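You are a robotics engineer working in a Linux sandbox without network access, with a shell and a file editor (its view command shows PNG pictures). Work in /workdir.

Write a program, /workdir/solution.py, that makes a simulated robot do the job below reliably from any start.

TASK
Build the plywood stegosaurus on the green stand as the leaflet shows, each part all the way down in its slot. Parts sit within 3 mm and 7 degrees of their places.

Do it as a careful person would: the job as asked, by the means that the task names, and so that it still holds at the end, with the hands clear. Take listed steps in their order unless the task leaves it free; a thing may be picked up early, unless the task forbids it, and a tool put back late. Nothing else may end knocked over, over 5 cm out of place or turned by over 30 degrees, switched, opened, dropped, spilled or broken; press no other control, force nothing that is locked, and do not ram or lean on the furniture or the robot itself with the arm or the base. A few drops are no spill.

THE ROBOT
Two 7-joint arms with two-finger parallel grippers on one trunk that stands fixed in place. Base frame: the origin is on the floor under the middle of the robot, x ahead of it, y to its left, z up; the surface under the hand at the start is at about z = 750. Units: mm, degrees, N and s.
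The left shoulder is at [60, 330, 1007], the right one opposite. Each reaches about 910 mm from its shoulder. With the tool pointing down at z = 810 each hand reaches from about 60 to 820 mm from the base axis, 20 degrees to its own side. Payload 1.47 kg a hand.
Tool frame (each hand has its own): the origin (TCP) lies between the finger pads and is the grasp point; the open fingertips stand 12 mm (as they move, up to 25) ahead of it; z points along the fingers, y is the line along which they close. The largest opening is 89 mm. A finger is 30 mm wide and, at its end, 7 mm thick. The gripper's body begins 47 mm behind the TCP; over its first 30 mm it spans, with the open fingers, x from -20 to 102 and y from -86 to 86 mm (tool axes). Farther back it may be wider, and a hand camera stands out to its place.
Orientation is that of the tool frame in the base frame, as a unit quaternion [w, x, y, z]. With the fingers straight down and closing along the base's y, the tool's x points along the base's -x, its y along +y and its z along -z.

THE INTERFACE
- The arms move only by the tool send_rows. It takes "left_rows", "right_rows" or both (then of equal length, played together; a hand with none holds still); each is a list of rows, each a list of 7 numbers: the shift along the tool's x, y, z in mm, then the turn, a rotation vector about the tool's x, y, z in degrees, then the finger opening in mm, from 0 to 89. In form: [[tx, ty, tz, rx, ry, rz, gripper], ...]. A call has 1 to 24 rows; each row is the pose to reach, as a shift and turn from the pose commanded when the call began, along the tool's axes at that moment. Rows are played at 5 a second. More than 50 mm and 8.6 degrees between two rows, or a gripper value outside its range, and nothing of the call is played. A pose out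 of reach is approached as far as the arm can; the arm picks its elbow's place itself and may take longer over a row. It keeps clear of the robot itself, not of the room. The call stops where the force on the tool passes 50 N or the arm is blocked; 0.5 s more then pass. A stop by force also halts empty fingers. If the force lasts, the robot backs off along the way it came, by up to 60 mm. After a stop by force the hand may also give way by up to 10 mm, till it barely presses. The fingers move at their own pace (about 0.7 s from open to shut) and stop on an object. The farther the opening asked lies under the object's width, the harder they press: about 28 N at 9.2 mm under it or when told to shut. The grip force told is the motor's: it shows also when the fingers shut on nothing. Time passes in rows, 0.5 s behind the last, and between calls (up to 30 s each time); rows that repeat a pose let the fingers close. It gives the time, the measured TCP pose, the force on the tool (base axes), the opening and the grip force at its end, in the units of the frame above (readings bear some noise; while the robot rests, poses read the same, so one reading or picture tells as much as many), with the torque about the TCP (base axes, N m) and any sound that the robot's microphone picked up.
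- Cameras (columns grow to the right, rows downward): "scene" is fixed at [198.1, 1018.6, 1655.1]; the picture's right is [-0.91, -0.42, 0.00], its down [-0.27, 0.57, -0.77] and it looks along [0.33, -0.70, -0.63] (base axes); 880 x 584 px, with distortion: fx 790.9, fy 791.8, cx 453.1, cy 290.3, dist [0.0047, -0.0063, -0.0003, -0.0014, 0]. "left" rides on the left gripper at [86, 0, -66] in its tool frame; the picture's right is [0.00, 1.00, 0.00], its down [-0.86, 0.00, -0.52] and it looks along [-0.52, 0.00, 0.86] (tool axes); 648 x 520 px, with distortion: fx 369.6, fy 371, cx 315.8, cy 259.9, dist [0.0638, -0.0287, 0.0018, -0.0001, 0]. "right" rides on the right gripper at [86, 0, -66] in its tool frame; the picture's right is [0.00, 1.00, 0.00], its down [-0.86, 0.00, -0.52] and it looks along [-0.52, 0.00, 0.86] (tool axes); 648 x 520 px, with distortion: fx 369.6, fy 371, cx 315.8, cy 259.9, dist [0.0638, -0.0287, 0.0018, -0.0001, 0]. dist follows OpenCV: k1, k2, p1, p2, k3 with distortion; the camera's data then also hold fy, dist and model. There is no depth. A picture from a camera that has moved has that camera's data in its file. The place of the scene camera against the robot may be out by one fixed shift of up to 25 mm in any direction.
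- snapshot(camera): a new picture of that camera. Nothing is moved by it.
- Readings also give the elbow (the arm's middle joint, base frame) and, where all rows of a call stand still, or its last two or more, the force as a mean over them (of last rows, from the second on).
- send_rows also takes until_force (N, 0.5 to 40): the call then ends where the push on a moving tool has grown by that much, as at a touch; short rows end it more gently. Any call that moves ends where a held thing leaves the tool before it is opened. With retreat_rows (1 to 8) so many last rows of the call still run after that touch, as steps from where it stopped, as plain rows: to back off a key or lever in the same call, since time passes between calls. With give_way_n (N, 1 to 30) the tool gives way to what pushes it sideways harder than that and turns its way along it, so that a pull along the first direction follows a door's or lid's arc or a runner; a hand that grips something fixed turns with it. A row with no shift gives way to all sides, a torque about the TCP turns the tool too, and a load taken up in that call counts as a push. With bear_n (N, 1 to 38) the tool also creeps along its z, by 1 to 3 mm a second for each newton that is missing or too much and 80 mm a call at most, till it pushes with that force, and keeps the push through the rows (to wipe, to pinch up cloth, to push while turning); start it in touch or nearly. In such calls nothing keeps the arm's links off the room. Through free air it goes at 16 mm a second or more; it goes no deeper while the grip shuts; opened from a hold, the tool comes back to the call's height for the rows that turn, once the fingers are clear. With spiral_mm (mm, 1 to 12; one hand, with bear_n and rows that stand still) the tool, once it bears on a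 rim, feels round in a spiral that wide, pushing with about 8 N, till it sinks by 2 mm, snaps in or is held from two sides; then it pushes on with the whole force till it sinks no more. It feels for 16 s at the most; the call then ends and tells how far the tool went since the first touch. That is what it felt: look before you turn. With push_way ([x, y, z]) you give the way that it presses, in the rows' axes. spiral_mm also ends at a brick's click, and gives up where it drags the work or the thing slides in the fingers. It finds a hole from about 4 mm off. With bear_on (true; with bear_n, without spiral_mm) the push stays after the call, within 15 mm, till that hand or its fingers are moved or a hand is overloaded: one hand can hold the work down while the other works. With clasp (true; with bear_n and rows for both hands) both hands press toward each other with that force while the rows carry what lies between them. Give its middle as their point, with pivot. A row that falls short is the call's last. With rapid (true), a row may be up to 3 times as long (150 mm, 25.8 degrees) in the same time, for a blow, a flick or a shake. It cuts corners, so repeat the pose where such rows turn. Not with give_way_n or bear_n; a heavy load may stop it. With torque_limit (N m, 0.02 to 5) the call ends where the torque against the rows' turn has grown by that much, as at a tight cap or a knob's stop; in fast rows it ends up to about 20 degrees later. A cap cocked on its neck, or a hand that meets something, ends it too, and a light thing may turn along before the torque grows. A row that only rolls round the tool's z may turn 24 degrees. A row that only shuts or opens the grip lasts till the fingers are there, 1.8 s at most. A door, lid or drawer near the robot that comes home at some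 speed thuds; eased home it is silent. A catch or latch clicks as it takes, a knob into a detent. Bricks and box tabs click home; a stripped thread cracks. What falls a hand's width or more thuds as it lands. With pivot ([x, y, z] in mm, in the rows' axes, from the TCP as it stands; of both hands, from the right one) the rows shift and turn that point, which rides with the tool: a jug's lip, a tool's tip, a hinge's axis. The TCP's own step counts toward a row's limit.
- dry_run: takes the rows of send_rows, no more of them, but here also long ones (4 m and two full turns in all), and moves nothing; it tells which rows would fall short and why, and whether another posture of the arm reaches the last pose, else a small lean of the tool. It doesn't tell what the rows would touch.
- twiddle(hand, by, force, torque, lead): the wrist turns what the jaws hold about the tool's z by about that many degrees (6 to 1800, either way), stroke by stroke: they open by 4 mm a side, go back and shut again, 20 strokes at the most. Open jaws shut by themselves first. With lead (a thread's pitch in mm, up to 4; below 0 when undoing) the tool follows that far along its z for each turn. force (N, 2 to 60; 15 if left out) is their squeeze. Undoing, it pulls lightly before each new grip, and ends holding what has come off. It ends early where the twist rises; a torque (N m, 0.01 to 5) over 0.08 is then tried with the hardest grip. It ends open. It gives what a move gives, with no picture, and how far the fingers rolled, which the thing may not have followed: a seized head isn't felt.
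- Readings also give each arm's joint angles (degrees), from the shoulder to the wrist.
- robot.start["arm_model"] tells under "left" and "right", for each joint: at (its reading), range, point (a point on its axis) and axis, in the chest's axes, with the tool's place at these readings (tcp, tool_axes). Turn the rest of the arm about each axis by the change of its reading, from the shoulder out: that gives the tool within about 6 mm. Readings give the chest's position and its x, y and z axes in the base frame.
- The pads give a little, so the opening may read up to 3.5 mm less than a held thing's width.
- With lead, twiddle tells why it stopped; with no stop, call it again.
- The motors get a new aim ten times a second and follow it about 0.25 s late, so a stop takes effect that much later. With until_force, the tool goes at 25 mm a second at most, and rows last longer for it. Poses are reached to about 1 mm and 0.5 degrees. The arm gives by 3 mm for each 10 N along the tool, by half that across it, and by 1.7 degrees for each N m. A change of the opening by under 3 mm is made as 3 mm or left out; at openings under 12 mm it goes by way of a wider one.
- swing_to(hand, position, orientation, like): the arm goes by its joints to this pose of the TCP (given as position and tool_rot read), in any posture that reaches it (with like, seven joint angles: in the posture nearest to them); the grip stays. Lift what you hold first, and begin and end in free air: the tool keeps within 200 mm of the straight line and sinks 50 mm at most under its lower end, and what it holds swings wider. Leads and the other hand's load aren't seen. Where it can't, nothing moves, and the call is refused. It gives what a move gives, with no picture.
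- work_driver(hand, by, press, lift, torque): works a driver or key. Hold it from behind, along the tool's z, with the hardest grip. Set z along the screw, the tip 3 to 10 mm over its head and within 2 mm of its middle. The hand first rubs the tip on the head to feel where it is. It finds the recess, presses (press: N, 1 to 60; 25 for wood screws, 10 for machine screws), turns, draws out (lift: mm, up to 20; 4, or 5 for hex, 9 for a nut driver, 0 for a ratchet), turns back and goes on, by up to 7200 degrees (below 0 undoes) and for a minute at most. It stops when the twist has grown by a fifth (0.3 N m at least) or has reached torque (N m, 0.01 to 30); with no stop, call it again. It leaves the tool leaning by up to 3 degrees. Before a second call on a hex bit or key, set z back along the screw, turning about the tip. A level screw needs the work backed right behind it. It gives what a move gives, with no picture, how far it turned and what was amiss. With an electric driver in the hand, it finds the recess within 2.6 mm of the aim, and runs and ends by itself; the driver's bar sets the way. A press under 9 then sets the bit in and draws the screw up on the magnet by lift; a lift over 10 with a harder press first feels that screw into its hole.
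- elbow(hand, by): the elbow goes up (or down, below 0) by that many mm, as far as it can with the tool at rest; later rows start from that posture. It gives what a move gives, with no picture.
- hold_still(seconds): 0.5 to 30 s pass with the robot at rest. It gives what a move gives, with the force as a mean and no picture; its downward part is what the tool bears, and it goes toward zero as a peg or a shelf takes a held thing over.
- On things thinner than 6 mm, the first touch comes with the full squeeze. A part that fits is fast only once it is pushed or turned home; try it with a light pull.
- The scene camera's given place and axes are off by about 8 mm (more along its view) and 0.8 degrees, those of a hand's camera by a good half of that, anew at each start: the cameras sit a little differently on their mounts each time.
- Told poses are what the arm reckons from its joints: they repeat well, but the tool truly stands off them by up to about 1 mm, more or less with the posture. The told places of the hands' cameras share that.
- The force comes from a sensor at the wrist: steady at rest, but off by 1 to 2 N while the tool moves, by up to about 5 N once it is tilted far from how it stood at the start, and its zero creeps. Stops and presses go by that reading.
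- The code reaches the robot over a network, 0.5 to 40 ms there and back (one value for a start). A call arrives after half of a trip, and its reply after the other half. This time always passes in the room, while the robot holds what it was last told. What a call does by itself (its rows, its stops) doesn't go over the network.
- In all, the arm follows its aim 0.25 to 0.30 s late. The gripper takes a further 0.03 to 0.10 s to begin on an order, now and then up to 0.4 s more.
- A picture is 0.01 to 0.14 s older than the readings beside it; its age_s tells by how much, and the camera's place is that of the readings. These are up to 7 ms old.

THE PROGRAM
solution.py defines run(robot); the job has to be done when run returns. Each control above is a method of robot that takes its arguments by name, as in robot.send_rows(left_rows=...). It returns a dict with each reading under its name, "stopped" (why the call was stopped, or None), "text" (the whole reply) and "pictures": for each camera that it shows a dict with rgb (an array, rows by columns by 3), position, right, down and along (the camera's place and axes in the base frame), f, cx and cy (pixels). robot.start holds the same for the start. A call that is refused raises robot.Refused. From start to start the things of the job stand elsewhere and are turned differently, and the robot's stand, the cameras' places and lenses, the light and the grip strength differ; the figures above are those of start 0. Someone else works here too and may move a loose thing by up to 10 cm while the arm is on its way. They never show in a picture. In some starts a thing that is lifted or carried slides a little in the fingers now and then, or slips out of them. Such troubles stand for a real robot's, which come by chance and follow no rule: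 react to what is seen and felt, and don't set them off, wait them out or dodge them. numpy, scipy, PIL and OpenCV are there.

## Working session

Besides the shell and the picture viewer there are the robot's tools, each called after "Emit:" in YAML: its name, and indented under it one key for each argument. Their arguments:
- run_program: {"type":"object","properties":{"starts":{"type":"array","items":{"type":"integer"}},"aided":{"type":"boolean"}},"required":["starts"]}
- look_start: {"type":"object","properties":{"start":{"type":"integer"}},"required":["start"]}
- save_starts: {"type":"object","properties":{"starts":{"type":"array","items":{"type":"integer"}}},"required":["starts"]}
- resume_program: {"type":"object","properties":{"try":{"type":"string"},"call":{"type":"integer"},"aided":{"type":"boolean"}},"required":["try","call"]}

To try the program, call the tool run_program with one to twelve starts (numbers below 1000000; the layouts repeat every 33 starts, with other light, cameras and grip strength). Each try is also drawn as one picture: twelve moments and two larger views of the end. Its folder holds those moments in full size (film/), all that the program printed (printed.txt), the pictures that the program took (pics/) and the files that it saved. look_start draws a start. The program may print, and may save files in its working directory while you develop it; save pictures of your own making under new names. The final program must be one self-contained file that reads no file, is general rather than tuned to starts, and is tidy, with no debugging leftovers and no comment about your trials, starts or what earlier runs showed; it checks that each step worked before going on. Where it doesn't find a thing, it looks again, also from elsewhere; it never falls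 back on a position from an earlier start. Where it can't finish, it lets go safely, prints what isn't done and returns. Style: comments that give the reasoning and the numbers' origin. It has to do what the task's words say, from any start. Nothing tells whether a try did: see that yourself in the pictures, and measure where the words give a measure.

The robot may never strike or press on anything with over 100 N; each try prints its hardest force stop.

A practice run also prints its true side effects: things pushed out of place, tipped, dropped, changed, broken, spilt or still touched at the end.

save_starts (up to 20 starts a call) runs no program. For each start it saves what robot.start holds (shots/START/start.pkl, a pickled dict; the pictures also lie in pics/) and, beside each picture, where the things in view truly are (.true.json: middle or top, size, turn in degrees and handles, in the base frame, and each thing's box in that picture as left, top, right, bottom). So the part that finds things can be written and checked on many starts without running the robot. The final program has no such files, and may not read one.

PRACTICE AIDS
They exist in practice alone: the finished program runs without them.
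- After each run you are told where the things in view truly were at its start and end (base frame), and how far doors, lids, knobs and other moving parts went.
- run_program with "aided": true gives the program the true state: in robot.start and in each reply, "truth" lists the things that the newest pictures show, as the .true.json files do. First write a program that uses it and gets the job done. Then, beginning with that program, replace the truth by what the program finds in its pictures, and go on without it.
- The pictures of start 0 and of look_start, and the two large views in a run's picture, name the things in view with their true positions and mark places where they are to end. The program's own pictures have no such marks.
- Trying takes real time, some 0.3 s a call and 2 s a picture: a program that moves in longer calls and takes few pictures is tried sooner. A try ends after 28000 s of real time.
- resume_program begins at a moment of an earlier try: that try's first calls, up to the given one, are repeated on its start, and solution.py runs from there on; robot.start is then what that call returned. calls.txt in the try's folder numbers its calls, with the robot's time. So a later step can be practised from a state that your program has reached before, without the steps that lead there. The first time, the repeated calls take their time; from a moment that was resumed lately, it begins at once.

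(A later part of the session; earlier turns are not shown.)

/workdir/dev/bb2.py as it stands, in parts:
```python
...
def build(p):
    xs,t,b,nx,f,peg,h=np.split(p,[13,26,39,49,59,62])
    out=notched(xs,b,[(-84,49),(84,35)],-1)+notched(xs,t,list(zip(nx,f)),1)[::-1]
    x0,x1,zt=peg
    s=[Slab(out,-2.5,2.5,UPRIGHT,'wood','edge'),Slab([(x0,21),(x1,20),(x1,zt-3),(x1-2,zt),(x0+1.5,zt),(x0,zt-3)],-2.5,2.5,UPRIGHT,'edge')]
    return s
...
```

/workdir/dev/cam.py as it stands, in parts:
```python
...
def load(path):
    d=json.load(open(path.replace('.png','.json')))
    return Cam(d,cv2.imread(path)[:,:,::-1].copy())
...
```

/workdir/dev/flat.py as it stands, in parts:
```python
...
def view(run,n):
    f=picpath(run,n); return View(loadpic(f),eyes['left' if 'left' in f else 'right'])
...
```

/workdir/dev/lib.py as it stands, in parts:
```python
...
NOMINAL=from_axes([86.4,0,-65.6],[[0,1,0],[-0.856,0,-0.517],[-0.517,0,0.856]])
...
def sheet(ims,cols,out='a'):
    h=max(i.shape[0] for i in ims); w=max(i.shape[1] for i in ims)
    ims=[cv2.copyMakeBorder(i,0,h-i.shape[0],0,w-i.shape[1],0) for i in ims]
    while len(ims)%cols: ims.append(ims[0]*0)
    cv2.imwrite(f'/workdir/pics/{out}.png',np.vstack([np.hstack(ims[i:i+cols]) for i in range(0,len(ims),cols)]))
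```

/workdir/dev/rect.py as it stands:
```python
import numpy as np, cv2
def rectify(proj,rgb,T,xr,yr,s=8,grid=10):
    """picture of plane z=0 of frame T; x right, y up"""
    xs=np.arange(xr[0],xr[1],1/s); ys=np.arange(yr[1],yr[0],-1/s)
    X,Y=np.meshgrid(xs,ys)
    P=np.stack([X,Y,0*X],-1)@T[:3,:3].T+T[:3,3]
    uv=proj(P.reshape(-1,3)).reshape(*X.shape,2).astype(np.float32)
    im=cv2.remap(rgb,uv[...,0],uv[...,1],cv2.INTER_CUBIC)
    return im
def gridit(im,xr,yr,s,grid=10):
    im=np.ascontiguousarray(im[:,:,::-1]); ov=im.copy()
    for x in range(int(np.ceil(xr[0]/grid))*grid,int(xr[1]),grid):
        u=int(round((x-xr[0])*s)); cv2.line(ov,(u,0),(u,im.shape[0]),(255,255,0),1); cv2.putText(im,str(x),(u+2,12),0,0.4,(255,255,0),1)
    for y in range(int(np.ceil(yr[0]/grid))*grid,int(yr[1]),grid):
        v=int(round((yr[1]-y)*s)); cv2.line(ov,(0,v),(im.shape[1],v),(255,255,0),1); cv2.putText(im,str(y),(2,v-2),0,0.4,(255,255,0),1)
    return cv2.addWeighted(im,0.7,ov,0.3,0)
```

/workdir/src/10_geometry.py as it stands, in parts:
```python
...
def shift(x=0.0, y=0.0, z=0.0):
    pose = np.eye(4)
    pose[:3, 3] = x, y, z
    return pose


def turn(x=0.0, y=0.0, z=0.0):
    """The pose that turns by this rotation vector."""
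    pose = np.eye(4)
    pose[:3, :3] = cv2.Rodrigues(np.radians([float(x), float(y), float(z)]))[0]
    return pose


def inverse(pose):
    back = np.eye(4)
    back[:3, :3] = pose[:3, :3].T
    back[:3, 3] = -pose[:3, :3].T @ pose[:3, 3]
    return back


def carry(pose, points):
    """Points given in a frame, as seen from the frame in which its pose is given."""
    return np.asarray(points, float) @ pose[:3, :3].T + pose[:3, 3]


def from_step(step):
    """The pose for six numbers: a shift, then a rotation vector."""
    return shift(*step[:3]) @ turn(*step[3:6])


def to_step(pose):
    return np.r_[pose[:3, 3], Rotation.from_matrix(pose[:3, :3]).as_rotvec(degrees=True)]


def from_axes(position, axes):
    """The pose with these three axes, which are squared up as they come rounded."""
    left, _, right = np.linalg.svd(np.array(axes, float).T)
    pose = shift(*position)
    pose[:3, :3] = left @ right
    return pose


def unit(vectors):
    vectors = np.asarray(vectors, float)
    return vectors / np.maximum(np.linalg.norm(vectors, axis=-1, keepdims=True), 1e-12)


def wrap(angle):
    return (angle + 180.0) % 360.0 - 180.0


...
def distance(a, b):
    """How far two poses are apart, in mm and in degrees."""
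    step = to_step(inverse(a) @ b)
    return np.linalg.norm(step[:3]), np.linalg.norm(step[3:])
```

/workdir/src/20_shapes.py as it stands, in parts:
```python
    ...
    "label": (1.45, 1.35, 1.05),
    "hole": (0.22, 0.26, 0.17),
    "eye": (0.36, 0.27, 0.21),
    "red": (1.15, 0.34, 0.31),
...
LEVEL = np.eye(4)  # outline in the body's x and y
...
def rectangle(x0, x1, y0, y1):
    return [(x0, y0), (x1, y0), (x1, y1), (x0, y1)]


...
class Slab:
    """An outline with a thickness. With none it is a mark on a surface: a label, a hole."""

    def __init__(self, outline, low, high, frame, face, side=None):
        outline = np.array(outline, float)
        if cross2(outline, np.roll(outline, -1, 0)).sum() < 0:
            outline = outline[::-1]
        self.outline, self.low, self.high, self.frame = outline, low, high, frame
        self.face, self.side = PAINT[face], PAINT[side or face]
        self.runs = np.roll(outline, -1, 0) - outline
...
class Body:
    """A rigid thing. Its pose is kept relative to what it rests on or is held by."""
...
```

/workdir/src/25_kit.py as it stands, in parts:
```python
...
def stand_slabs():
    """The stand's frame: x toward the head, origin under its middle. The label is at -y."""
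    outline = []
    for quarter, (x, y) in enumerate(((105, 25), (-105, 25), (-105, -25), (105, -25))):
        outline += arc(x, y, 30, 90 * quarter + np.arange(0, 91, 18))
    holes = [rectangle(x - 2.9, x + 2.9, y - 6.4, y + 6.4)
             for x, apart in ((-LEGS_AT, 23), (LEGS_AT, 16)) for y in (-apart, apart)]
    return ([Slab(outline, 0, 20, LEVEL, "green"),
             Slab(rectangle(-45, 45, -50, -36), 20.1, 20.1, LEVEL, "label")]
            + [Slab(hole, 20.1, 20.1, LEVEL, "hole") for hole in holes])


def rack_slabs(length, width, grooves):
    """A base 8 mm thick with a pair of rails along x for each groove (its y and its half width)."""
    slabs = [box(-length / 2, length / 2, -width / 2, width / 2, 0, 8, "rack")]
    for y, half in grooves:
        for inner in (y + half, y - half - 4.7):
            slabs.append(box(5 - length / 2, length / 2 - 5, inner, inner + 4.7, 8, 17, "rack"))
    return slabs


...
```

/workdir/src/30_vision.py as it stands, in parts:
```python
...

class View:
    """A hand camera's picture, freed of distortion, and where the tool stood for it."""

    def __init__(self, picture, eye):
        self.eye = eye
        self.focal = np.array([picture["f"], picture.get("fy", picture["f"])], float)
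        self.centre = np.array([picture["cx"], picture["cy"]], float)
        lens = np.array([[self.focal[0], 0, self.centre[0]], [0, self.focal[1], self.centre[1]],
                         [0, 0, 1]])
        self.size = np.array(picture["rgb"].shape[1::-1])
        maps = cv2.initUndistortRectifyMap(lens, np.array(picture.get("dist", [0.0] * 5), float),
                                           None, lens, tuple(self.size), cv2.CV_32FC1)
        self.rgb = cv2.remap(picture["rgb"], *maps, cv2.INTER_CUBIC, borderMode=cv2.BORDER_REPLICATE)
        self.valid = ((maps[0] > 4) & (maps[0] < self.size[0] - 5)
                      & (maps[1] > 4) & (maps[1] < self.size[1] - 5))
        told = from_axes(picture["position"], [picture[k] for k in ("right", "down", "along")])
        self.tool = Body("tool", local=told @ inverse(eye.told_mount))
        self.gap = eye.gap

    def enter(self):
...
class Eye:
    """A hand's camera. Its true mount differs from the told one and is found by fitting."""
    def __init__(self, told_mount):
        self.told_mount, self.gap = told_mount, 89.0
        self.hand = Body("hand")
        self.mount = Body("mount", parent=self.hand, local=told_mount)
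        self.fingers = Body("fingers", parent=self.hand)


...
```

View /workdir/pics/a.png

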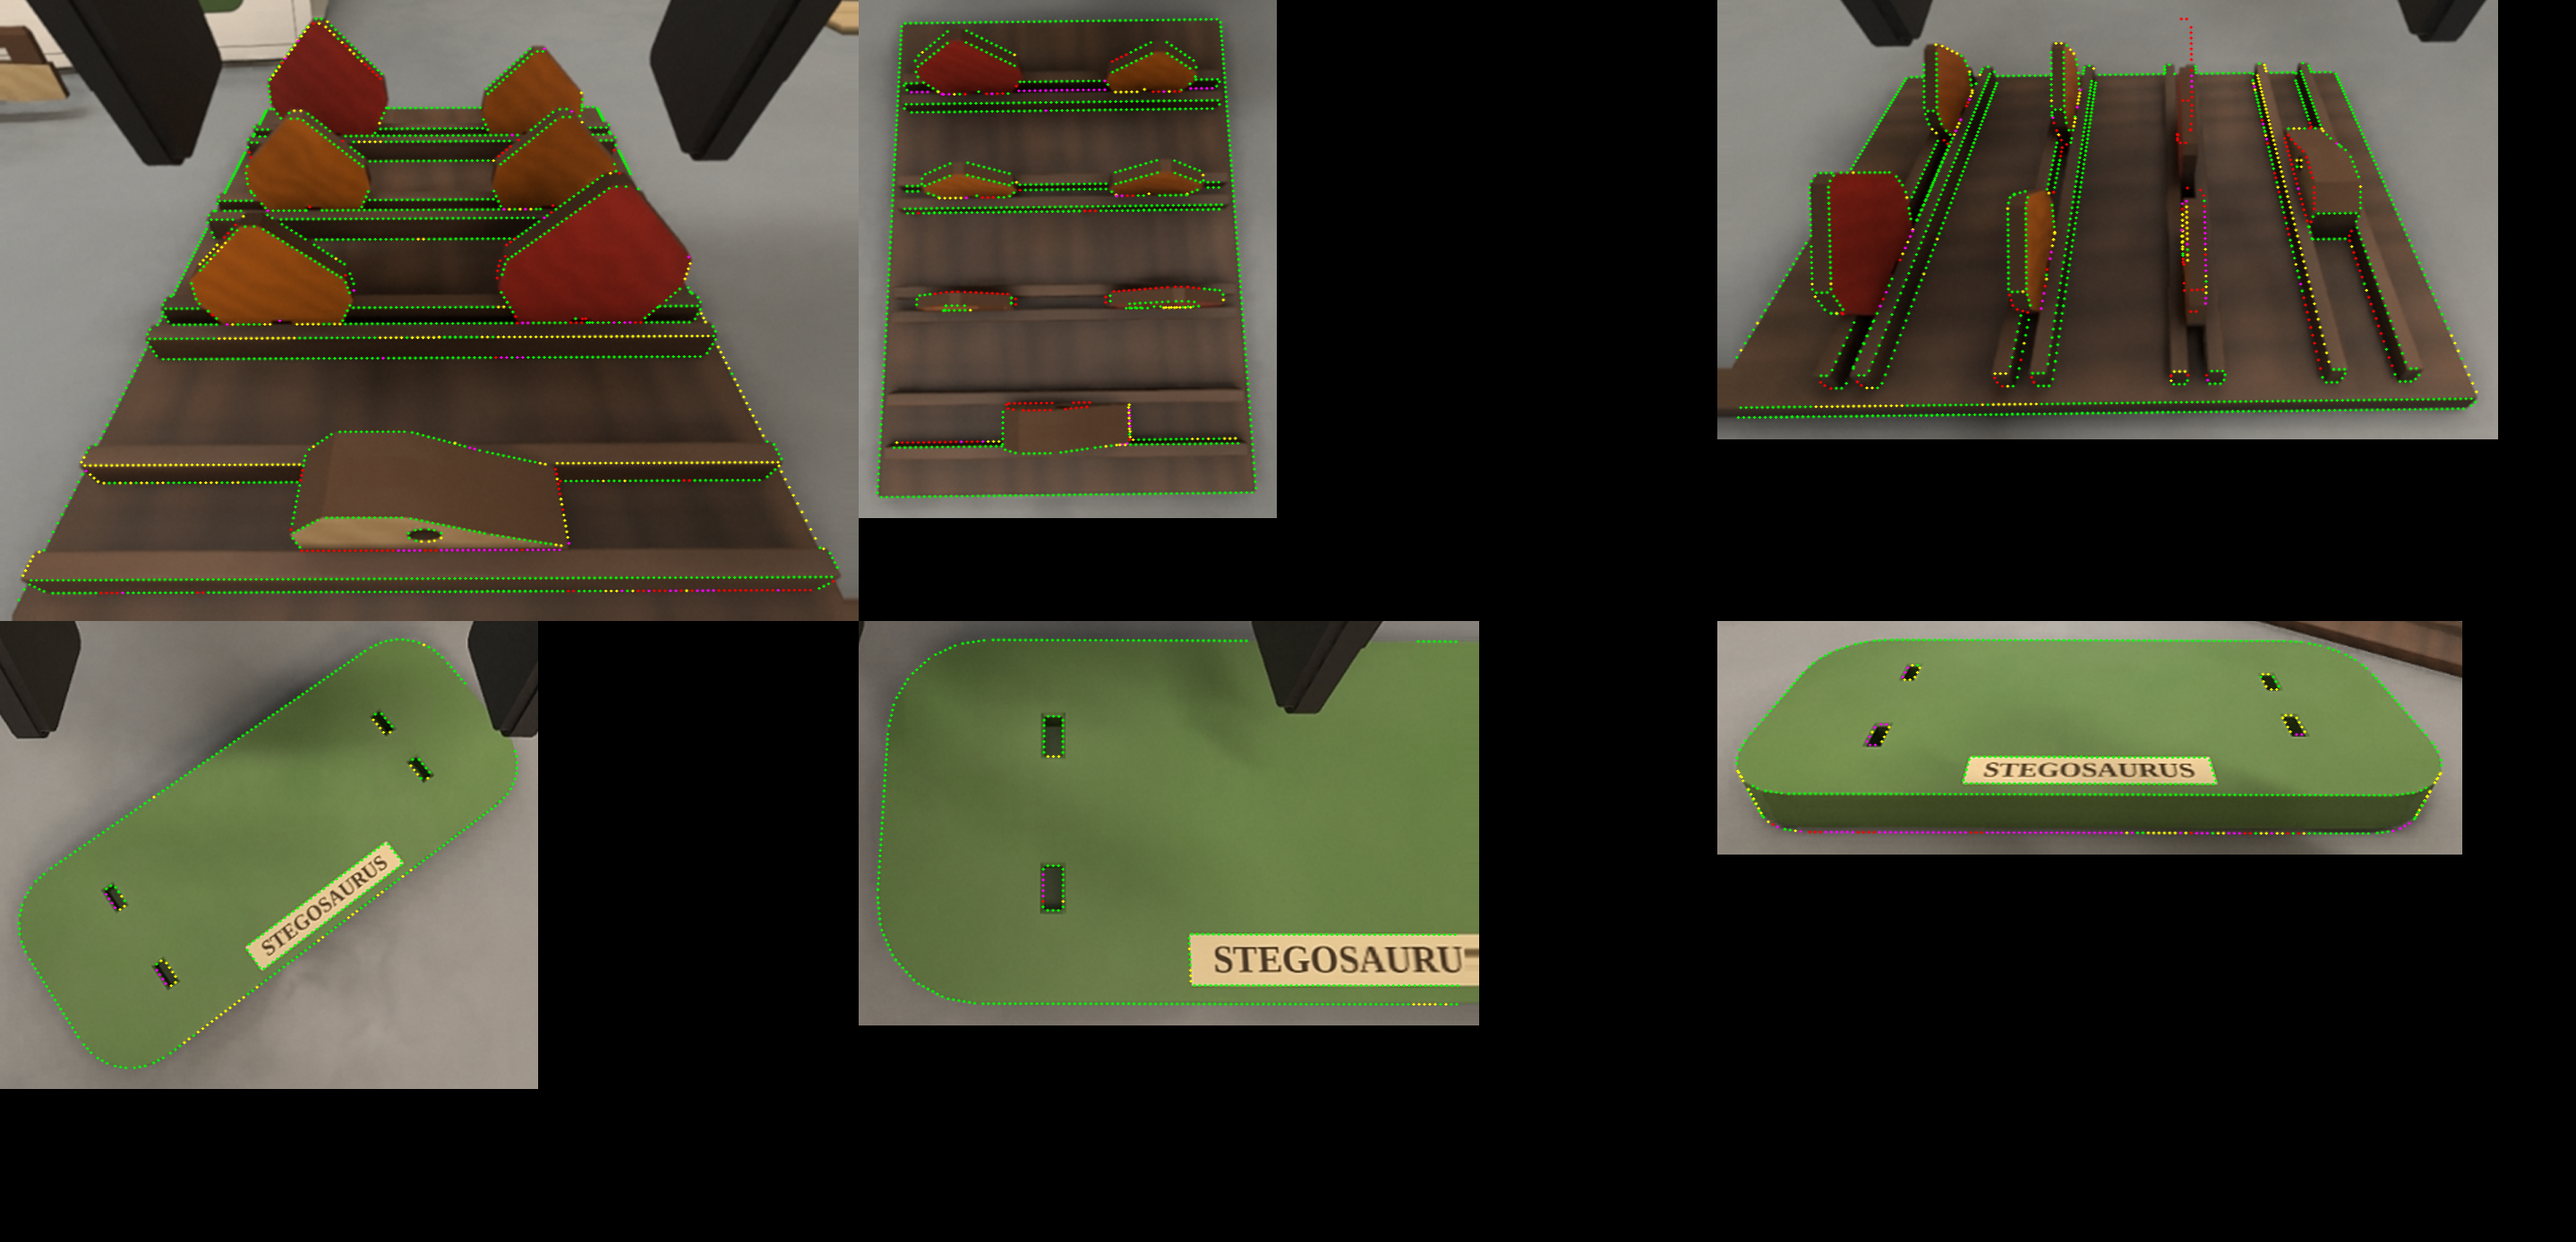

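```bash
cd /workdir && python3 - <<'EOF'
import re
s=open('src/25_kit.py').read()
a=s.index("    holes = [rectangle(x - 2.9"); b=s.index("def rack_slabs")
s=s[:a]+'''    return [Slab(outline, 0, 20, LEVEL, "green"),
            Slab(rectangle(-45, 45, -50, -36), 20.1, 20.1, LEVEL, "label")]


'''+s[b:]
open('src/25_kit.py','w').write(s)
s=open('src/20_shapes.py').read()
s=s.replace('    "hole": (0.22, 0.26, 0.17),\n','').replace("a label, a hole.","a label, an eye.")
open('src/20_shapes.py','w').write(s)
EOF
cat > src/40_arm.py <<'EOF'


# ----------------------------------------------------------------------------------------------
# The arms
# ----------------------------------------------------------------------------------------------

DOWN = turn(y=180)  # the tool pointing down, its camera on the side of the robot
WIDE_OPEN = 89.0
ROWS_PER_SECOND, ROWS_PER_CALL = 5, 24
STRETCH = 641.0  # shoulder to wrist; 649 with a straight elbow, which the arm never quite makes
JOINT_MARGIN = 8.0


class Chain:
    """An arm's joints, after robot.start["arm_model"]: for planning what it can reach."""

    def __init__(self, model, chest):
        self.at, self.limits = np.array(model["at"]), np.array(model["range"])
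        self.points = carry(chest, model["point"])
        self.axes = unit(model["axis"]) @ chest[:3, :3].T
        self.tool = chest @ from_axes(model["tcp"], model["tool_axes"])
        self.shoulder = self.points[0]

    def forward(self, joints):
        """The tool's pose, and a point on each joint's axis and its direction."""
        moved, points, axes = np.eye(4), np.empty((7, 3)), np.empty((7, 3))
        for k, angle in enumerate(np.radians(joints - self.at)):
            axes[k] = moved[:3, :3] @ self.axes[k]
            points[k] = moved[:3, :3] @ self.points[k] + moved[:3, 3]
            joint = np.eye(4)
            joint[:3, :3] = cv2.Rodrigues(self.axes[k] * angle)[0]
            joint[:3, 3] = self.points[k] - joint[:3, :3] @ self.points[k]
            moved = moved @ joint
        return moved @ self.tool, points, axes

    def solve(self, pose, seed=None):
        """Joint angles for a pose, or None. The third joint stays put, which keeps the elbow up."""
        if np.linalg.norm(carry(pose, (0, 0, -247)) - self.shoulder) > STRETCH + 80:
            return None
        joints = self.rough(pose) if seed is None else np.array(seed, float)
        used = [0, 1, 3, 4, 5, 6]
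        for _ in range(40):
            tool, points, axes = self.forward(joints)
            twist = cv2.Rodrigues(pose[:3, :3] @ tool[:3, :3].T)[0].ravel()
            miss = np.r_[pose[:3, 3] - tool[:3, 3], 300 * twist]
            if np.abs(miss).max() < 0.3:
                break
            slopes = np.c_[np.cross(axes, tool[:3, 3] - points), 300 * axes][used].T
            step = np.degrees(np.linalg.solve(slopes.T @ slopes + 60 * np.eye(6), slopes.T @ miss))
            joints[used] += step * min(1.0, 25 / np.abs(step).max())
        else:
            return None
        if seed is None:
            joints = wrap(joints)
        within = (joints > self.limits[:, 0] + JOINT_MARGIN) & (joints < self.limits[:, 1] - JOINT_MARGIN)
        bent = np.linalg.norm(points[4] - self.shoulder) < STRETCH
        return joints if within.all() and bent else None

    def rough(self, pose):
        """A half bent arm that faces the pose, with its last joint turned about right."""
        joints = np.array([0.0, 10.0, 0.0, 110.0, 0.0, 80.0, 0.0])
        now = self.forward(joints)[0][:3, 3] - self.shoulder
        goal = carry(pose, (0, 0, -200)) - self.shoulder
        joints[0] = self.axes[0, 2] * wrap(np.degrees(np.arctan2(goal[1], goal[0])
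                                                      - np.arctan2(now[1], now[0])))
        tool, _, axes = self.forward(joints)
        joints[6] = np.degrees(np.arctan2(np.cross(tool[:3, 0], pose[:3, 0]) @ axes[6],
                                          tool[:3, 0] @ pose[:3, 0]))
        return joints


def between(a, b, reach, angle):
    """Poses along the straight way from a to b, at most reach mm and angle degrees apart."""
    step = to_step(inverse(a) @ b)
    count = max(np.linalg.norm(step[:3]) / reach, np.linalg.norm(step[3:]) / angle, 1)
    count = int(np.ceil(count - 1e-6))
    return [a @ from_step(step * k / count) for k in range(1, count + 1)]


class Arm:
    """One arm with its gripper and camera."""

    def __init__(self, robot, side):
        self.robot, self.side, self.other, self.held = robot, side, None, None
        start = robot.start
        chest = from_axes(start["chest position"], start["chest axes"])
        self.chain = Chain(start["arm_model"][side], chest)
        self.opening = WIDE_OPEN  # as asked; self.gap is as read
        self.read(start)
        self.eye = Eye(inverse(self.pose) @ camera_pose(start["pictures"][side]))

    def read(self, reply):
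        w, *vector = reply[self.side + "_tool_rot"]
        self.pose = shift(*reply[self.side + "_position"])
        self.pose[:3, :3] = Rotation.from_quat([*vector, w]).as_matrix()
        self.joints = np.array(reply[self.side + "_joint angles"], float)
        self.gap = reply[self.side + "_finger_gap"]
        self.force = np.array(reply[self.side + "_contact_force"], float)
        self.stopped = reply.get("stopped")

    def play(self, poses, **options):
        """Play these poses as rows. They count from the measured pose, so errors don't add up."""
        for first in range(0, len(poses), ROWS_PER_CALL):
            back = inverse(self.pose)
            rows = [[*map(float, to_step(back @ pose)), float(self.opening)]
                    for pose in poses[first:first + ROWS_PER_CALL]]
            self.read(self.robot.send_rows(**{self.side + "_rows": rows}, **options))
            if self.stopped or distance(self.pose, poses[first + len(rows) - 1])[0] > 8:
                return False
        return True

    def move(self, *corners, speed=200.0, **options):
        """Go straight from corner to corner, at this speed in mm/s."""
        poses, reach = [], speed / ROWS_PER_SECOND
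        for a, b in zip([self.pose, *corners], corners):
            poses += between(a, b, reach, min(7.5, reach / 2))
        return self.play(poses, **options)

    def set_fingers(self, opening):
        self.opening = opening
        return self.play([self.pose])

    def swing(self, pose, joints):
        x, y, z, w = Rotation.from_matrix(pose[:3, :3]).as_quat()
        self.read(self.robot.swing_to(hand=self.side, position=pose[:3, 3].tolist(),
                                      orientation=[w, x, y, z], like=joints.tolist()))
        return not self.stopped

    def look(self):
        reply = self.robot.snapshot(camera=self.side)
        return View(reply["pictures"][self.side], self.eye, self.gap)

    def aimed(self, target, away, bearing, elevation, roll=0.0):
        """The tool's pose that puts the camera so far from the target, and so high in that bearing."""
        camera = (shift(*target) @ turn(z=bearing) @ turn(y=90 - elevation) @ shift(z=away)
                  @ turn(x=180) @ turn(z=roll - 90))
        return camera @ inverse(self.eye.mount.local)
EOF
python3 - <<'EOF'
s=open('/workdir/src/30_vision.py').read()
s=s.replace('''class View:
    """A hand camera's picture, freed of distortion, and where the tool stood for it."""

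    def __init__(self, picture, eye):
        self.eye = eye
''','''def camera_pose(picture):
    return from_axes(picture["position"], [picture[axis] for axis in ("right", "down", "along")])


class View:
    """A hand camera's picture, freed of distortion, and where the tool stood for it."""

    def __init__(self, picture, eye, gap=89.0):
        self.eye, self.gap = eye, gap
''').replace('''        told = from_axes(picture["position"], [picture[k] for k in ("right", "down", "along")])
        self.tool = Body("tool", local=told @ inverse(eye.told_mount))
        self.gap = eye.gap
''','''        self.tool = Body("tool", local=camera_pose(picture) @ inverse(eye.told_mount))
''').replace("self.told_mount, self.gap = told_mount, 89.0","self.told_mount = told_mount")
open('/workdir/src/30_vision.py','w').write(s)
EOF
cat > dev/build.sh <<'EOF'
#!/bin/bash
# usage: build.sh [extra files...]
cd /workdir; cat src/[0-9]*.py "$@" > solution.py; python3 -m py_compile solution.py && wc -l solution.py; rm -rf __pycache__
EOF
chmod +x dev/build.sh
cat > dev/t1.py <<'EOF'
exec(open('/workdir/dev/lib.py').read())
class R: pass
for s in (0,1,2,3):
    r=R(); r.start=pickle.load(open(f'/workdir/shots/{s}/start.pkl','rb'))
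    for h in('left','right'):
        a=Arm(r,h); print(s,h,to_step(inverse(NOMINAL)@a.eye.told_mount),a.chain.shoulder,a.pose[:3,3])
print(r.start['pictures']['left'].keys(), r.start['pictures']['left']['right'],r.start['pictures']['left']['position'])
for h in('left','right'):
  a=Arm(r,h); sy=1 if h=='left' else -1
  for p in [shift(500,100*sy,850)@turn(z=180)@DOWN, shift(770,330*sy,810)@turn(z=90)@DOWN,shift(780,330*sy,810)@turn(z=90)@DOWN,shift(450,-200*sy,900)@turn(z=-90)@DOWN,a.aimed((600,300*sy,750),450,0,90),a.aimed((600,0,750),300,180,40),a.aimed((600,0,750),300,180,40,180),a.aimed((600,0,750),300,90*sy,40)]:
    t=time.time(); print(h,p[:3,3],p[:3,2],p[:3,0],a.chain.solve(p),round(time.time()-t,4))
EOF
cd dev; python3 t1.py
```

```text
0 left [ 0.4   0.17 -0.48  0.01 -0.07  0.05] [  60.1  330.1 1006.8] [ 439.8  144.1 1061.8]
0 right [-0.57 -0.31  0.51  0.04 -0.07  0.02] [  60.1 -329.9 1006.8] [ 480.6 -231.9 1011.8]
1 left [-0.27  0.12 -0.71  0.01 -0.   -0.06] [  60.  330. 1007.] [ 434.9  158.4 1055.4]
1 right [ 0.47  0.16  0.65 -0.03  0.05 -0.02] [  60. -330. 1007.] [ 420.3 -192.1 1008.5]
2 left [-0.4   0.48 -0.73  0.08 -0.06  0.01] [  60.1  330.  1007. ] [ 432.3  165.9 1036.6]
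2 right [-0.3   0.18  0.73  0.05  0.03  0.02] [  60.1 -330.  1007. ] [ 415.9 -203.8 1043.1]
3 left [ 0.06 -0.07 -0.86  0.01 -0.09  0.04] [  60.   330.1 1007. ] [ 444.3  129.4 1029.6]
3 right [ 0.2   0.24  0.38 -0.02 -0.13  0.05] [  60.  -329.9 1007. ] [ 385.7 -256.1 1051.6]
dict_keys(['position', 'right', 'down', 'along', 'f', 'cx', 'cy', 'fy', 'dist', 'model', 'age_s', 'rgb']) [0. 1. 0.] [ 357.4  129.5 1095.9]
left [500. 100. 850.] [-0.  0. -1.] [ 1. -0. -0.] [ 27.62  13.7    0.   120.34   0.    45.95  27.61] 0.0012
left [770. 330. 810.] [ 0.  0. -1.] [-0. -1. -0.] [  0.01  62.9    0.    45.9    0.    71.2  -90.  ] 0.0013
left [780. 330. 810.] [ 0.  0. -1.] [-0. -1. -0.] None 0.0
left [ 450. -200.  900.] [ 0. -0. -1.] [-0.  1. -0.] [ 53.66  41.57   0.    68.48   0.    69.95 143.65] 0.0009
left [ 640.13  300.13 1098.33] [-0.52  0.   -0.86] [-0.86 -0.    0.52] None 0.0
left [422.27  -0.13 846.74] [ 0.99 -0.   -0.15] [0.15 0.   0.99] [  67.19   21.67    0.    140.77 -109.34   74.74  163.33] 0.0014
left [473.87   0.13 908.23] [ 0.32  0.   -0.95] [-0.95 -0.   -0.32] [  42.01    6.72    0.    123.74  -21.03   37.17 -122.46] 0.0009
left [599.87 177.73 846.74] [-0.   -0.99 -0.15] [ 0.   -0.15  0.99] [  -9.36   44.14    0.    100.46   77.22   88.16 -145.04] 0.0012
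right [ 500. -100.  850.] [-0.  0. -1.] [ 1. -0. -0.] [ 27.6   13.69   0.   120.35  -0.    45.95  27.59] 0.0009
right [ 770. -330.  810.] [ 0.  0. -1.] [-0. -1. -0.] [ 0.01 62.9   0.   45.89  0.   71.2  89.99] 0.0012
right [ 780. -330.  810.] [ 0.  0. -1.] [-0. -1. -0.] None 0.0
right [450. 200. 900.] [ 0. -0. -1.] [-0.  1. -0.] [ 53.66  41.52   0.    68.56   0.    69.91 -36.35] 0.0009
right [ 639.78 -299.94 1099.55] [-0.52  0.   -0.86] [-0.86 -0.    0.52] None 0.0
right [421.57  -0.06 847.8 ] [ 0.99 -0.   -0.15] [0.15 0.   0.99] [  67.32   21.47    0.    140.85 -109.06   74.81  162.98] 0.0014
right [472.71   0.06 908.74] [ 0.32  0.   -0.95] [-0.95 -0.   -0.32] [  42.07    6.5     0.    123.95  -20.88   37.1  -122.73] 0.0009
right [ 600.06 -178.43  847.8 ] [ 0.    0.99 -0.15] [-0.    0.15  0.99] [  -9.46   43.99    0.    100.55   77.26   88.17 -145.19] 0.0012
```

```bash
cd /workdir && cat > dev/e1.py <<'EOF'


def run(robot):
    np.set_printoptions(precision=2,suppress=True,linewidth=170)
    L,R=Arm(robot,'left'),Arm(robot,'right')
    def sw(a,p):
        j=a.chain.solve(p); print('swing',a.side,p[:3,3],j)
        a.swing(p,j); print('   got',to_step(inverse(p)@a.pose),a.joints,a.stopped)
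    def look(a):
        rep=robot.snapshot(camera=a.side); a.read(rep)
        print('   mount',a.side,to_step(inverse(a.eye.told_mount)@inverse(a.pose)@camera_pose(rep['pictures'][a.side])),a.pose[:3,3],a.gap)
    P=shift(480,130,900)
    sw(L,P@turn(z=180)@DOWN); look(L)
    sw(R,R.aimed((500,130,990),400,-90,0,180)); look(R)
    L.set_fingers(20); look(R)
    sw(L,P@turn(z=90)@DOWN); look(R)
    L.set_fingers(0); look(R)
    L.set_fingers(40); look(R)
    L.set_fingers(89); look(R); look(L)
    sw(L,P@turn(z=-90)@DOWN); look(R); look(L)
    sw(L,shift(450,300,1050)@turn(z=180)@DOWN); look(L)
    # skull
    S=shift(612,-267.8,750)@turn(z=-97.9)@shift(-11.3,-80,8)
    G=S@shift(6,0,11+25)@turn(z=180)@DOWN
    sw(R,shift(z=200)@G); R.set_fingers(34); look(R)
    R.move(shift(z=30)@G); R.move(G,speed=50,until_force=8); print(R.stopped); R.set_fingers(0); print(R.gap)
    R.move(shift(z=30)@G,speed=50); R.move(shift(z=200)@G); look(R)
    H=shift(480,-60,1000)@turn(x=70)@turn(z=180)@DOWN
    print(R.chain.solve(H))
    R.move(H); print(R.pose[:3,3],R.joints,R.gap)
    c=carry(R.pose,(0,0,35))
    sw(L,L.aimed(c,170,90,-5,180)); look(L)
    L.move(L.aimed(c,170,120,0,180)); look(L)
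    L.move(L.aimed(c,170,150,10,180)); look(L)
EOF
dev/build.sh dev/e1.py
```

```text
778 solution.py
```

Emit:
run_program:
  starts: [0]

```text
start 0: the program crashed; ended at 4 s after 2 calls; force stops 0; side effects: none; picture: runs/010_start0/film.png
truly, at the start (base frame, mm): model stand middle [561.0, 109.0, 760.0], turned -54.0 degrees; hind leg frame middle [769.0, 478.0, 815.0], turned -3.0 degrees; foreleg frame middle [765.0, 398.0, 808.0], turned -3.0 degrees; short rib middle [579.0, 368.0, 787.0], turned -3.0 degrees; small back plate middle [588.0, -224.0, 779.0], turned -98.0 degrees; small back plate middle [627.0, -310.0, 779.0], turned -98.0 degrees; plain rib middle [678.0, 483.0, 790.0], turned -3.0 degrees; long rib middle [767.0, 438.0, 796.0], turned -3.0 degrees; large back plate middle [577.0, -304.0, 784.0], turned -98.0 degrees; large back plate middle [687.0, -238.0, 784.0], turned -98.0 degrees; plain rib middle [762.0, 358.0, 790.0], turned -3.0 degrees; short rib middle [675.0, 443.0, 787.0], turned -3.0 degrees; small back plate middle [638.0, -231.0, 779.0], turned -98.0 degrees; small back plate middle [676.0, -317.0, 779.0], turned -98.0 degrees; wide bone ring middle [581.0, 408.0, 777.0], turned -3.0 degrees; wide bone ring middle [671.0, 363.0, 777.0], turned -3.0 degrees
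truly, at the end (base frame, mm): model stand middle [561.0, 109.0, 760.0], turned -54.0 degrees; hind leg frame middle [769.0, 478.0, 815.0], turned -3.0 degrees; foreleg frame middle [765.0, 398.0, 808.0], turned -3.0 degrees; short rib middle [579.0, 368.0, 787.0], turned -3.0 degrees; small back plate middle [588.0, -224.0, 779.0], turned -98.0 degrees; small back plate middle [627.0, -310.0, 779.0], turned -98.0 degrees; plain rib middle [678.0, 483.0, 790.0], turned -3.0 degrees; long rib middle [767.0, 438.0, 796.0], turned -3.0 degrees; large back plate middle [577.0, -304.0, 784.0], turned -98.0 degrees; large back plate middle [687.0, -238.0, 784.0], turned -98.0 degrees; plain rib middle [762.0, 358.0, 790.0], turned -3.0 degrees; short rib middle [675.0, 443.0, 787.0], turned -3.0 degrees; small back plate middle [638.0, -231.0, 779.0], turned -98.0 degrees; small back plate middle [676.0, -317.0, 779.0], turned -98.0 degrees; wide bone ring middle [581.0, 408.0, 777.0], turned -3.0 degrees; wide bone ring middle [671.0, 363.0, 777.0], turned -3.0 degrees
swing left [480. 130. 900.] [ 25.48   3.64   0.   124.21  -0.01  52.15  25.49]
   got [ 0.3   0.1   0.4  -0.    0.   -0.11] [ 25.1   3.8   0.4 124.1  -0.1  52.1  25.7] None
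Traceback (most recent call last):
  File "solution.py", line 757, in run
    sw(L,P@turn(z=180)@DOWN); look(L)
                              ~~~~^^^
  File "solution.py", line 754, in look
    rep=robot.snapshot(camera=a.side); a.read(rep)
                                       ~~~~~~^^^^^
  File "solution.py", line 700, in read
    w, *vector = reply[self.side + "_tool_rot"]
                 ~~~~~^^^^^^^^^^^^^^^^^^^^^^^^^
KeyError: 'left_tool_rot'
```

```bash
cd /workdir && sed -i 's/rep=robot.snapshot(camera=a.side); a.read(rep)/rep=robot.snapshot(camera=a.side)/' dev/e1.py && dev/build.sh dev/e1.py
```

```text
778 solution.py
```

Emit:
run_program:
  starts: [0]

```text
start 0: the program ran to its end; ended at 44 s after 36 calls; force stops 0; side effects: dino skull is still touched; picture: runs/011_start0/film.png
truly, at the start (base frame, mm): model stand middle [561.0, 109.0, 760.0], turned -54.0 degrees; hind leg frame middle [769.0, 478.0, 815.0], turned -3.0 degrees; foreleg frame middle [765.0, 398.0, 808.0], turned -3.0 degrees; short rib middle [579.0, 368.0, 787.0], turned -3.0 degrees; small back plate middle [588.0, -224.0, 779.0], turned -98.0 degrees; small back plate middle [627.0, -310.0, 779.0], turned -98.0 degrees; plain rib middle [678.0, 483.0, 790.0], turned -3.0 degrees; long rib middle [767.0, 438.0, 796.0], turned -3.0 degrees; large back plate middle [577.0, -304.0, 784.0], turned -98.0 degrees; large back plate middle [687.0, -238.0, 784.0], turned -98.0 degrees; plain rib middle [762.0, 358.0, 790.0], turned -3.0 degrees; short rib middle [675.0, 443.0, 787.0], turned -3.0 degrees; small back plate middle [638.0, -231.0, 779.0], turned -98.0 degrees; small back plate middle [676.0, -317.0, 779.0], turned -98.0 degrees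; wide bone ring middle [581.0, 408.0, 777.0], turned -3.0 degrees; wide bone ring middle [671.0, 363.0, 777.0], turned -3.0 degrees
truly, at the end (base frame, mm): model stand middle [561.0, 109.0, 760.0], turned -54.0 degrees; hind leg frame middle [769.0, 478.0, 815.0], turned -3.0 degrees; foreleg frame middle [765.0, 398.0, 808.0], turned -3.0 degrees; short rib middle [579.0, 368.0, 787.0], turned -3.0 degrees; small back plate middle [587.0, -224.0, 779.0], turned -98.0 degrees; small back plate middle [626.0, -310.0, 779.0], turned -98.0 degrees; plain rib middle [678.0, 483.0, 790.0], turned -3.0 degrees; long rib middle [767.0, 438.0, 796.0], turned -3.0 degrees; large back plate middle [577.0, -304.0, 784.0], turned -98.0 degrees; large back plate middle [686.0, -238.0, 784.0], turned -98.0 degrees; plain rib middle [762.0, 358.0, 790.0], turned -3.0 degrees; short rib middle [675.0, 443.0, 787.0], turned -3.0 degrees; small back plate middle [637.0, -231.0, 779.0], turned -98.0 degrees; small back plate middle [676.0, -317.0, 779.0], turned -98.0 degrees; wide bone ring middle [581.0, 408.0, 777.0], turned -3.0 degrees; wide bone ring middle [671.0, 363.0, 777.0], turned -3.0 degrees
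1  52.1  25.7] None
   mount left [-0.53  0.33 -0.15 -0.08  0.02 -0.02] [480.3 129.9 899.6] 88.7
swing right [ 499.3  -169.72 1030.42] [ -4.88  -2.11   0.   123.38  60.66  78.16  60.44]
   got [-0.25 -0.    0.45 -0.13 -0.06  0.06] [  2.6  -2.   -7.4 123.3  60.6  78.   60.5] None
   mount right [ 0.56 -0.67 -1.66 -0.11 -0.03 -0.  ] [ 499.3 -169.2 1030.4] 88.7
   mount right [ 0.46 -0.37 -1.46 -0.07  0.03 -0.09] [ 499.3 -169.2 1030.4] 88.7
swing left [480. 130. 900.] [ 25.49   3.63   0.   124.22   0.01  52.15 -64.53]
   got [-0.2  -0.3   0.    0.16  0.   -0.16] [ 21.6   3.6   4.  124.3  -0.4  51.9 -64.1] None
   mount right [ 0.46 -0.37 -1.46 -0.07  0.03 -0.09] [ 499.3 -169.2 1030.4] 88.7
   mount right [ 0.46 -0.37 -1.46 -0.07  0.03 -0.09] [ 499.3 -169.2 1030.4] 88.7
   mount right [ 0.46 -0.37 -1.46 -0.08  0.03 -0.09] [ 499.3 -169.2 1030.4] 88.7
   mount right [ 0.46 -0.37 -1.46 -0.08  0.03 -0.09] [ 499.3 -169.2 1030.4] 88.7
   mount left [-0.14  0.55 -0.14 -0.01  0.04  0.07] [480.3 130.  900. ] 88.7
swing left [480. 130. 900.] [ 25.48   3.63   0.   124.22   0.    52.15 115.47]
   got [-0.1   0.    0.2   0.   -0.16 -0.08] [ 25.7   3.7  -0.3 124.2   0.1  52.1 115.5] None
   mount right [ 0.46 -0.37 -1.46 -0.07  0.03 -0.09] [ 499.3 -169.2 1030.4] 88.7
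   mount left [-0.58  0.05 -0.49  0.03  0.01 -0.04] [480.  129.9 899.8] 88.7
swing left [ 450.  300. 1050.] [  4.42 -17.1    0.   120.74  -0.    76.36   4.41]
   got [-0.2  -0.6   0.    0.    0.34 -0.11] [  5.6 -17.3  -1.1 121.   -0.4  76.1   4.7] None
   mount left [-0.53 -0.18 -0.67 -0.15  0.02  0.04] [ 449.8  300.6 1050. ] 88.7
swing right [ 533.49 -251.55  994.  ] [  9.4    0.95   0.   111.34  -0.    67.71 107.29]
   got [ 0.29 -0.46  0.3  -0.16  0.01  0.21] [  9.    1.1   0.4 111.1   0.   67.8 107.4] None
   mount right [ 0.58 -0.39 -0.44 -0.01  0.01 -0.04] [ 533.8 -251.8  993.7] 34.0
None
15.7
   mount right [ 0.6  -0.68 -0.54 -0.05  0.09  0.11] [ 532.9 -251.6  993.8] 15.7
[  8.55   0.93   0.   130.77  80.08  70.61 -38.5 ]
[480.8 -59.7 999.9] [ 26.7   1.2 -18.3 130.6  80.2  70.9 -38.5] 15.7
swing left [ 480.55   45.09 1021.61] [ 12.71  -2.4    0.   128.27  74.63  65.26  60.54]
   got [-0.16 -0.05  0.13  0.17  0.   -0.01] [ 11.2  -2.3   1.5 128.1  74.6  65.5  60.6] None
   mount left [-0.33  0.4  -0.53 -0.07  0.07 -0.11] [ 480.5   44.9 1021.7] 88.7
   mount left [-0.35  0.43 -0.15 -0.02 -0.04 -0.07] [ 446.    33.1 1027. ] 88.7
   mount left [-0.24  0.27 -0.11 -0.07  0.01 -0.04] [ 428.5    3.3 1039.1] 88.7
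```

```bash
cd /workdir && ls runs/011_start0/pics/*.png | sed 's#.*/##' | tr '\n' ' '; cat > dev/h1.py <<'EOF'
__name__='x'
exec(open('/workdir/dev/flat.py').read())
fs=[int(f.split('/')[-1][:3]) for f in sorted(glob.glob('/workdir/runs/011*/pics/*_right.png'))][1:]
print(fs)
T=shift(480,130,900)@turn(x=90)
ims=[]
for n in [fs[i] for i in (1,2,3,5)]:
    v=view(11,n); ims.append(gridit(rectify(v.project,v.rgb,T,(-110,150),(-40,260),2.4),(-110,150),(-40,260),2.4,20))
sheet(ims,4)
fs=sorted(glob.glob('/workdir/runs/011*/pics/*_left.png'))[-3:]
sheet([cv2.resize(cv2.imread(f)[::-1,::-1][130:390,190:450],None,fx=2.5,fy=2.5,interpolation=cv2.INTER_CUBIC) for f in fs],3,'b')
EOF
cd dev; python3 h1.py
```

```text
000_left.png 000_right.png 000_scene.png 002_left.png 005_right.png 007_right.png 009_right.png 011_right.png 014_right.png 016_right.png 017_left.png 020_right.png 021_left.png 023_left.png 027_right.png 034_right.png 038_left.png 040_left.png 043_left.png [5, 7, 9, 11, 14, 16, 20, 27, 34]
```

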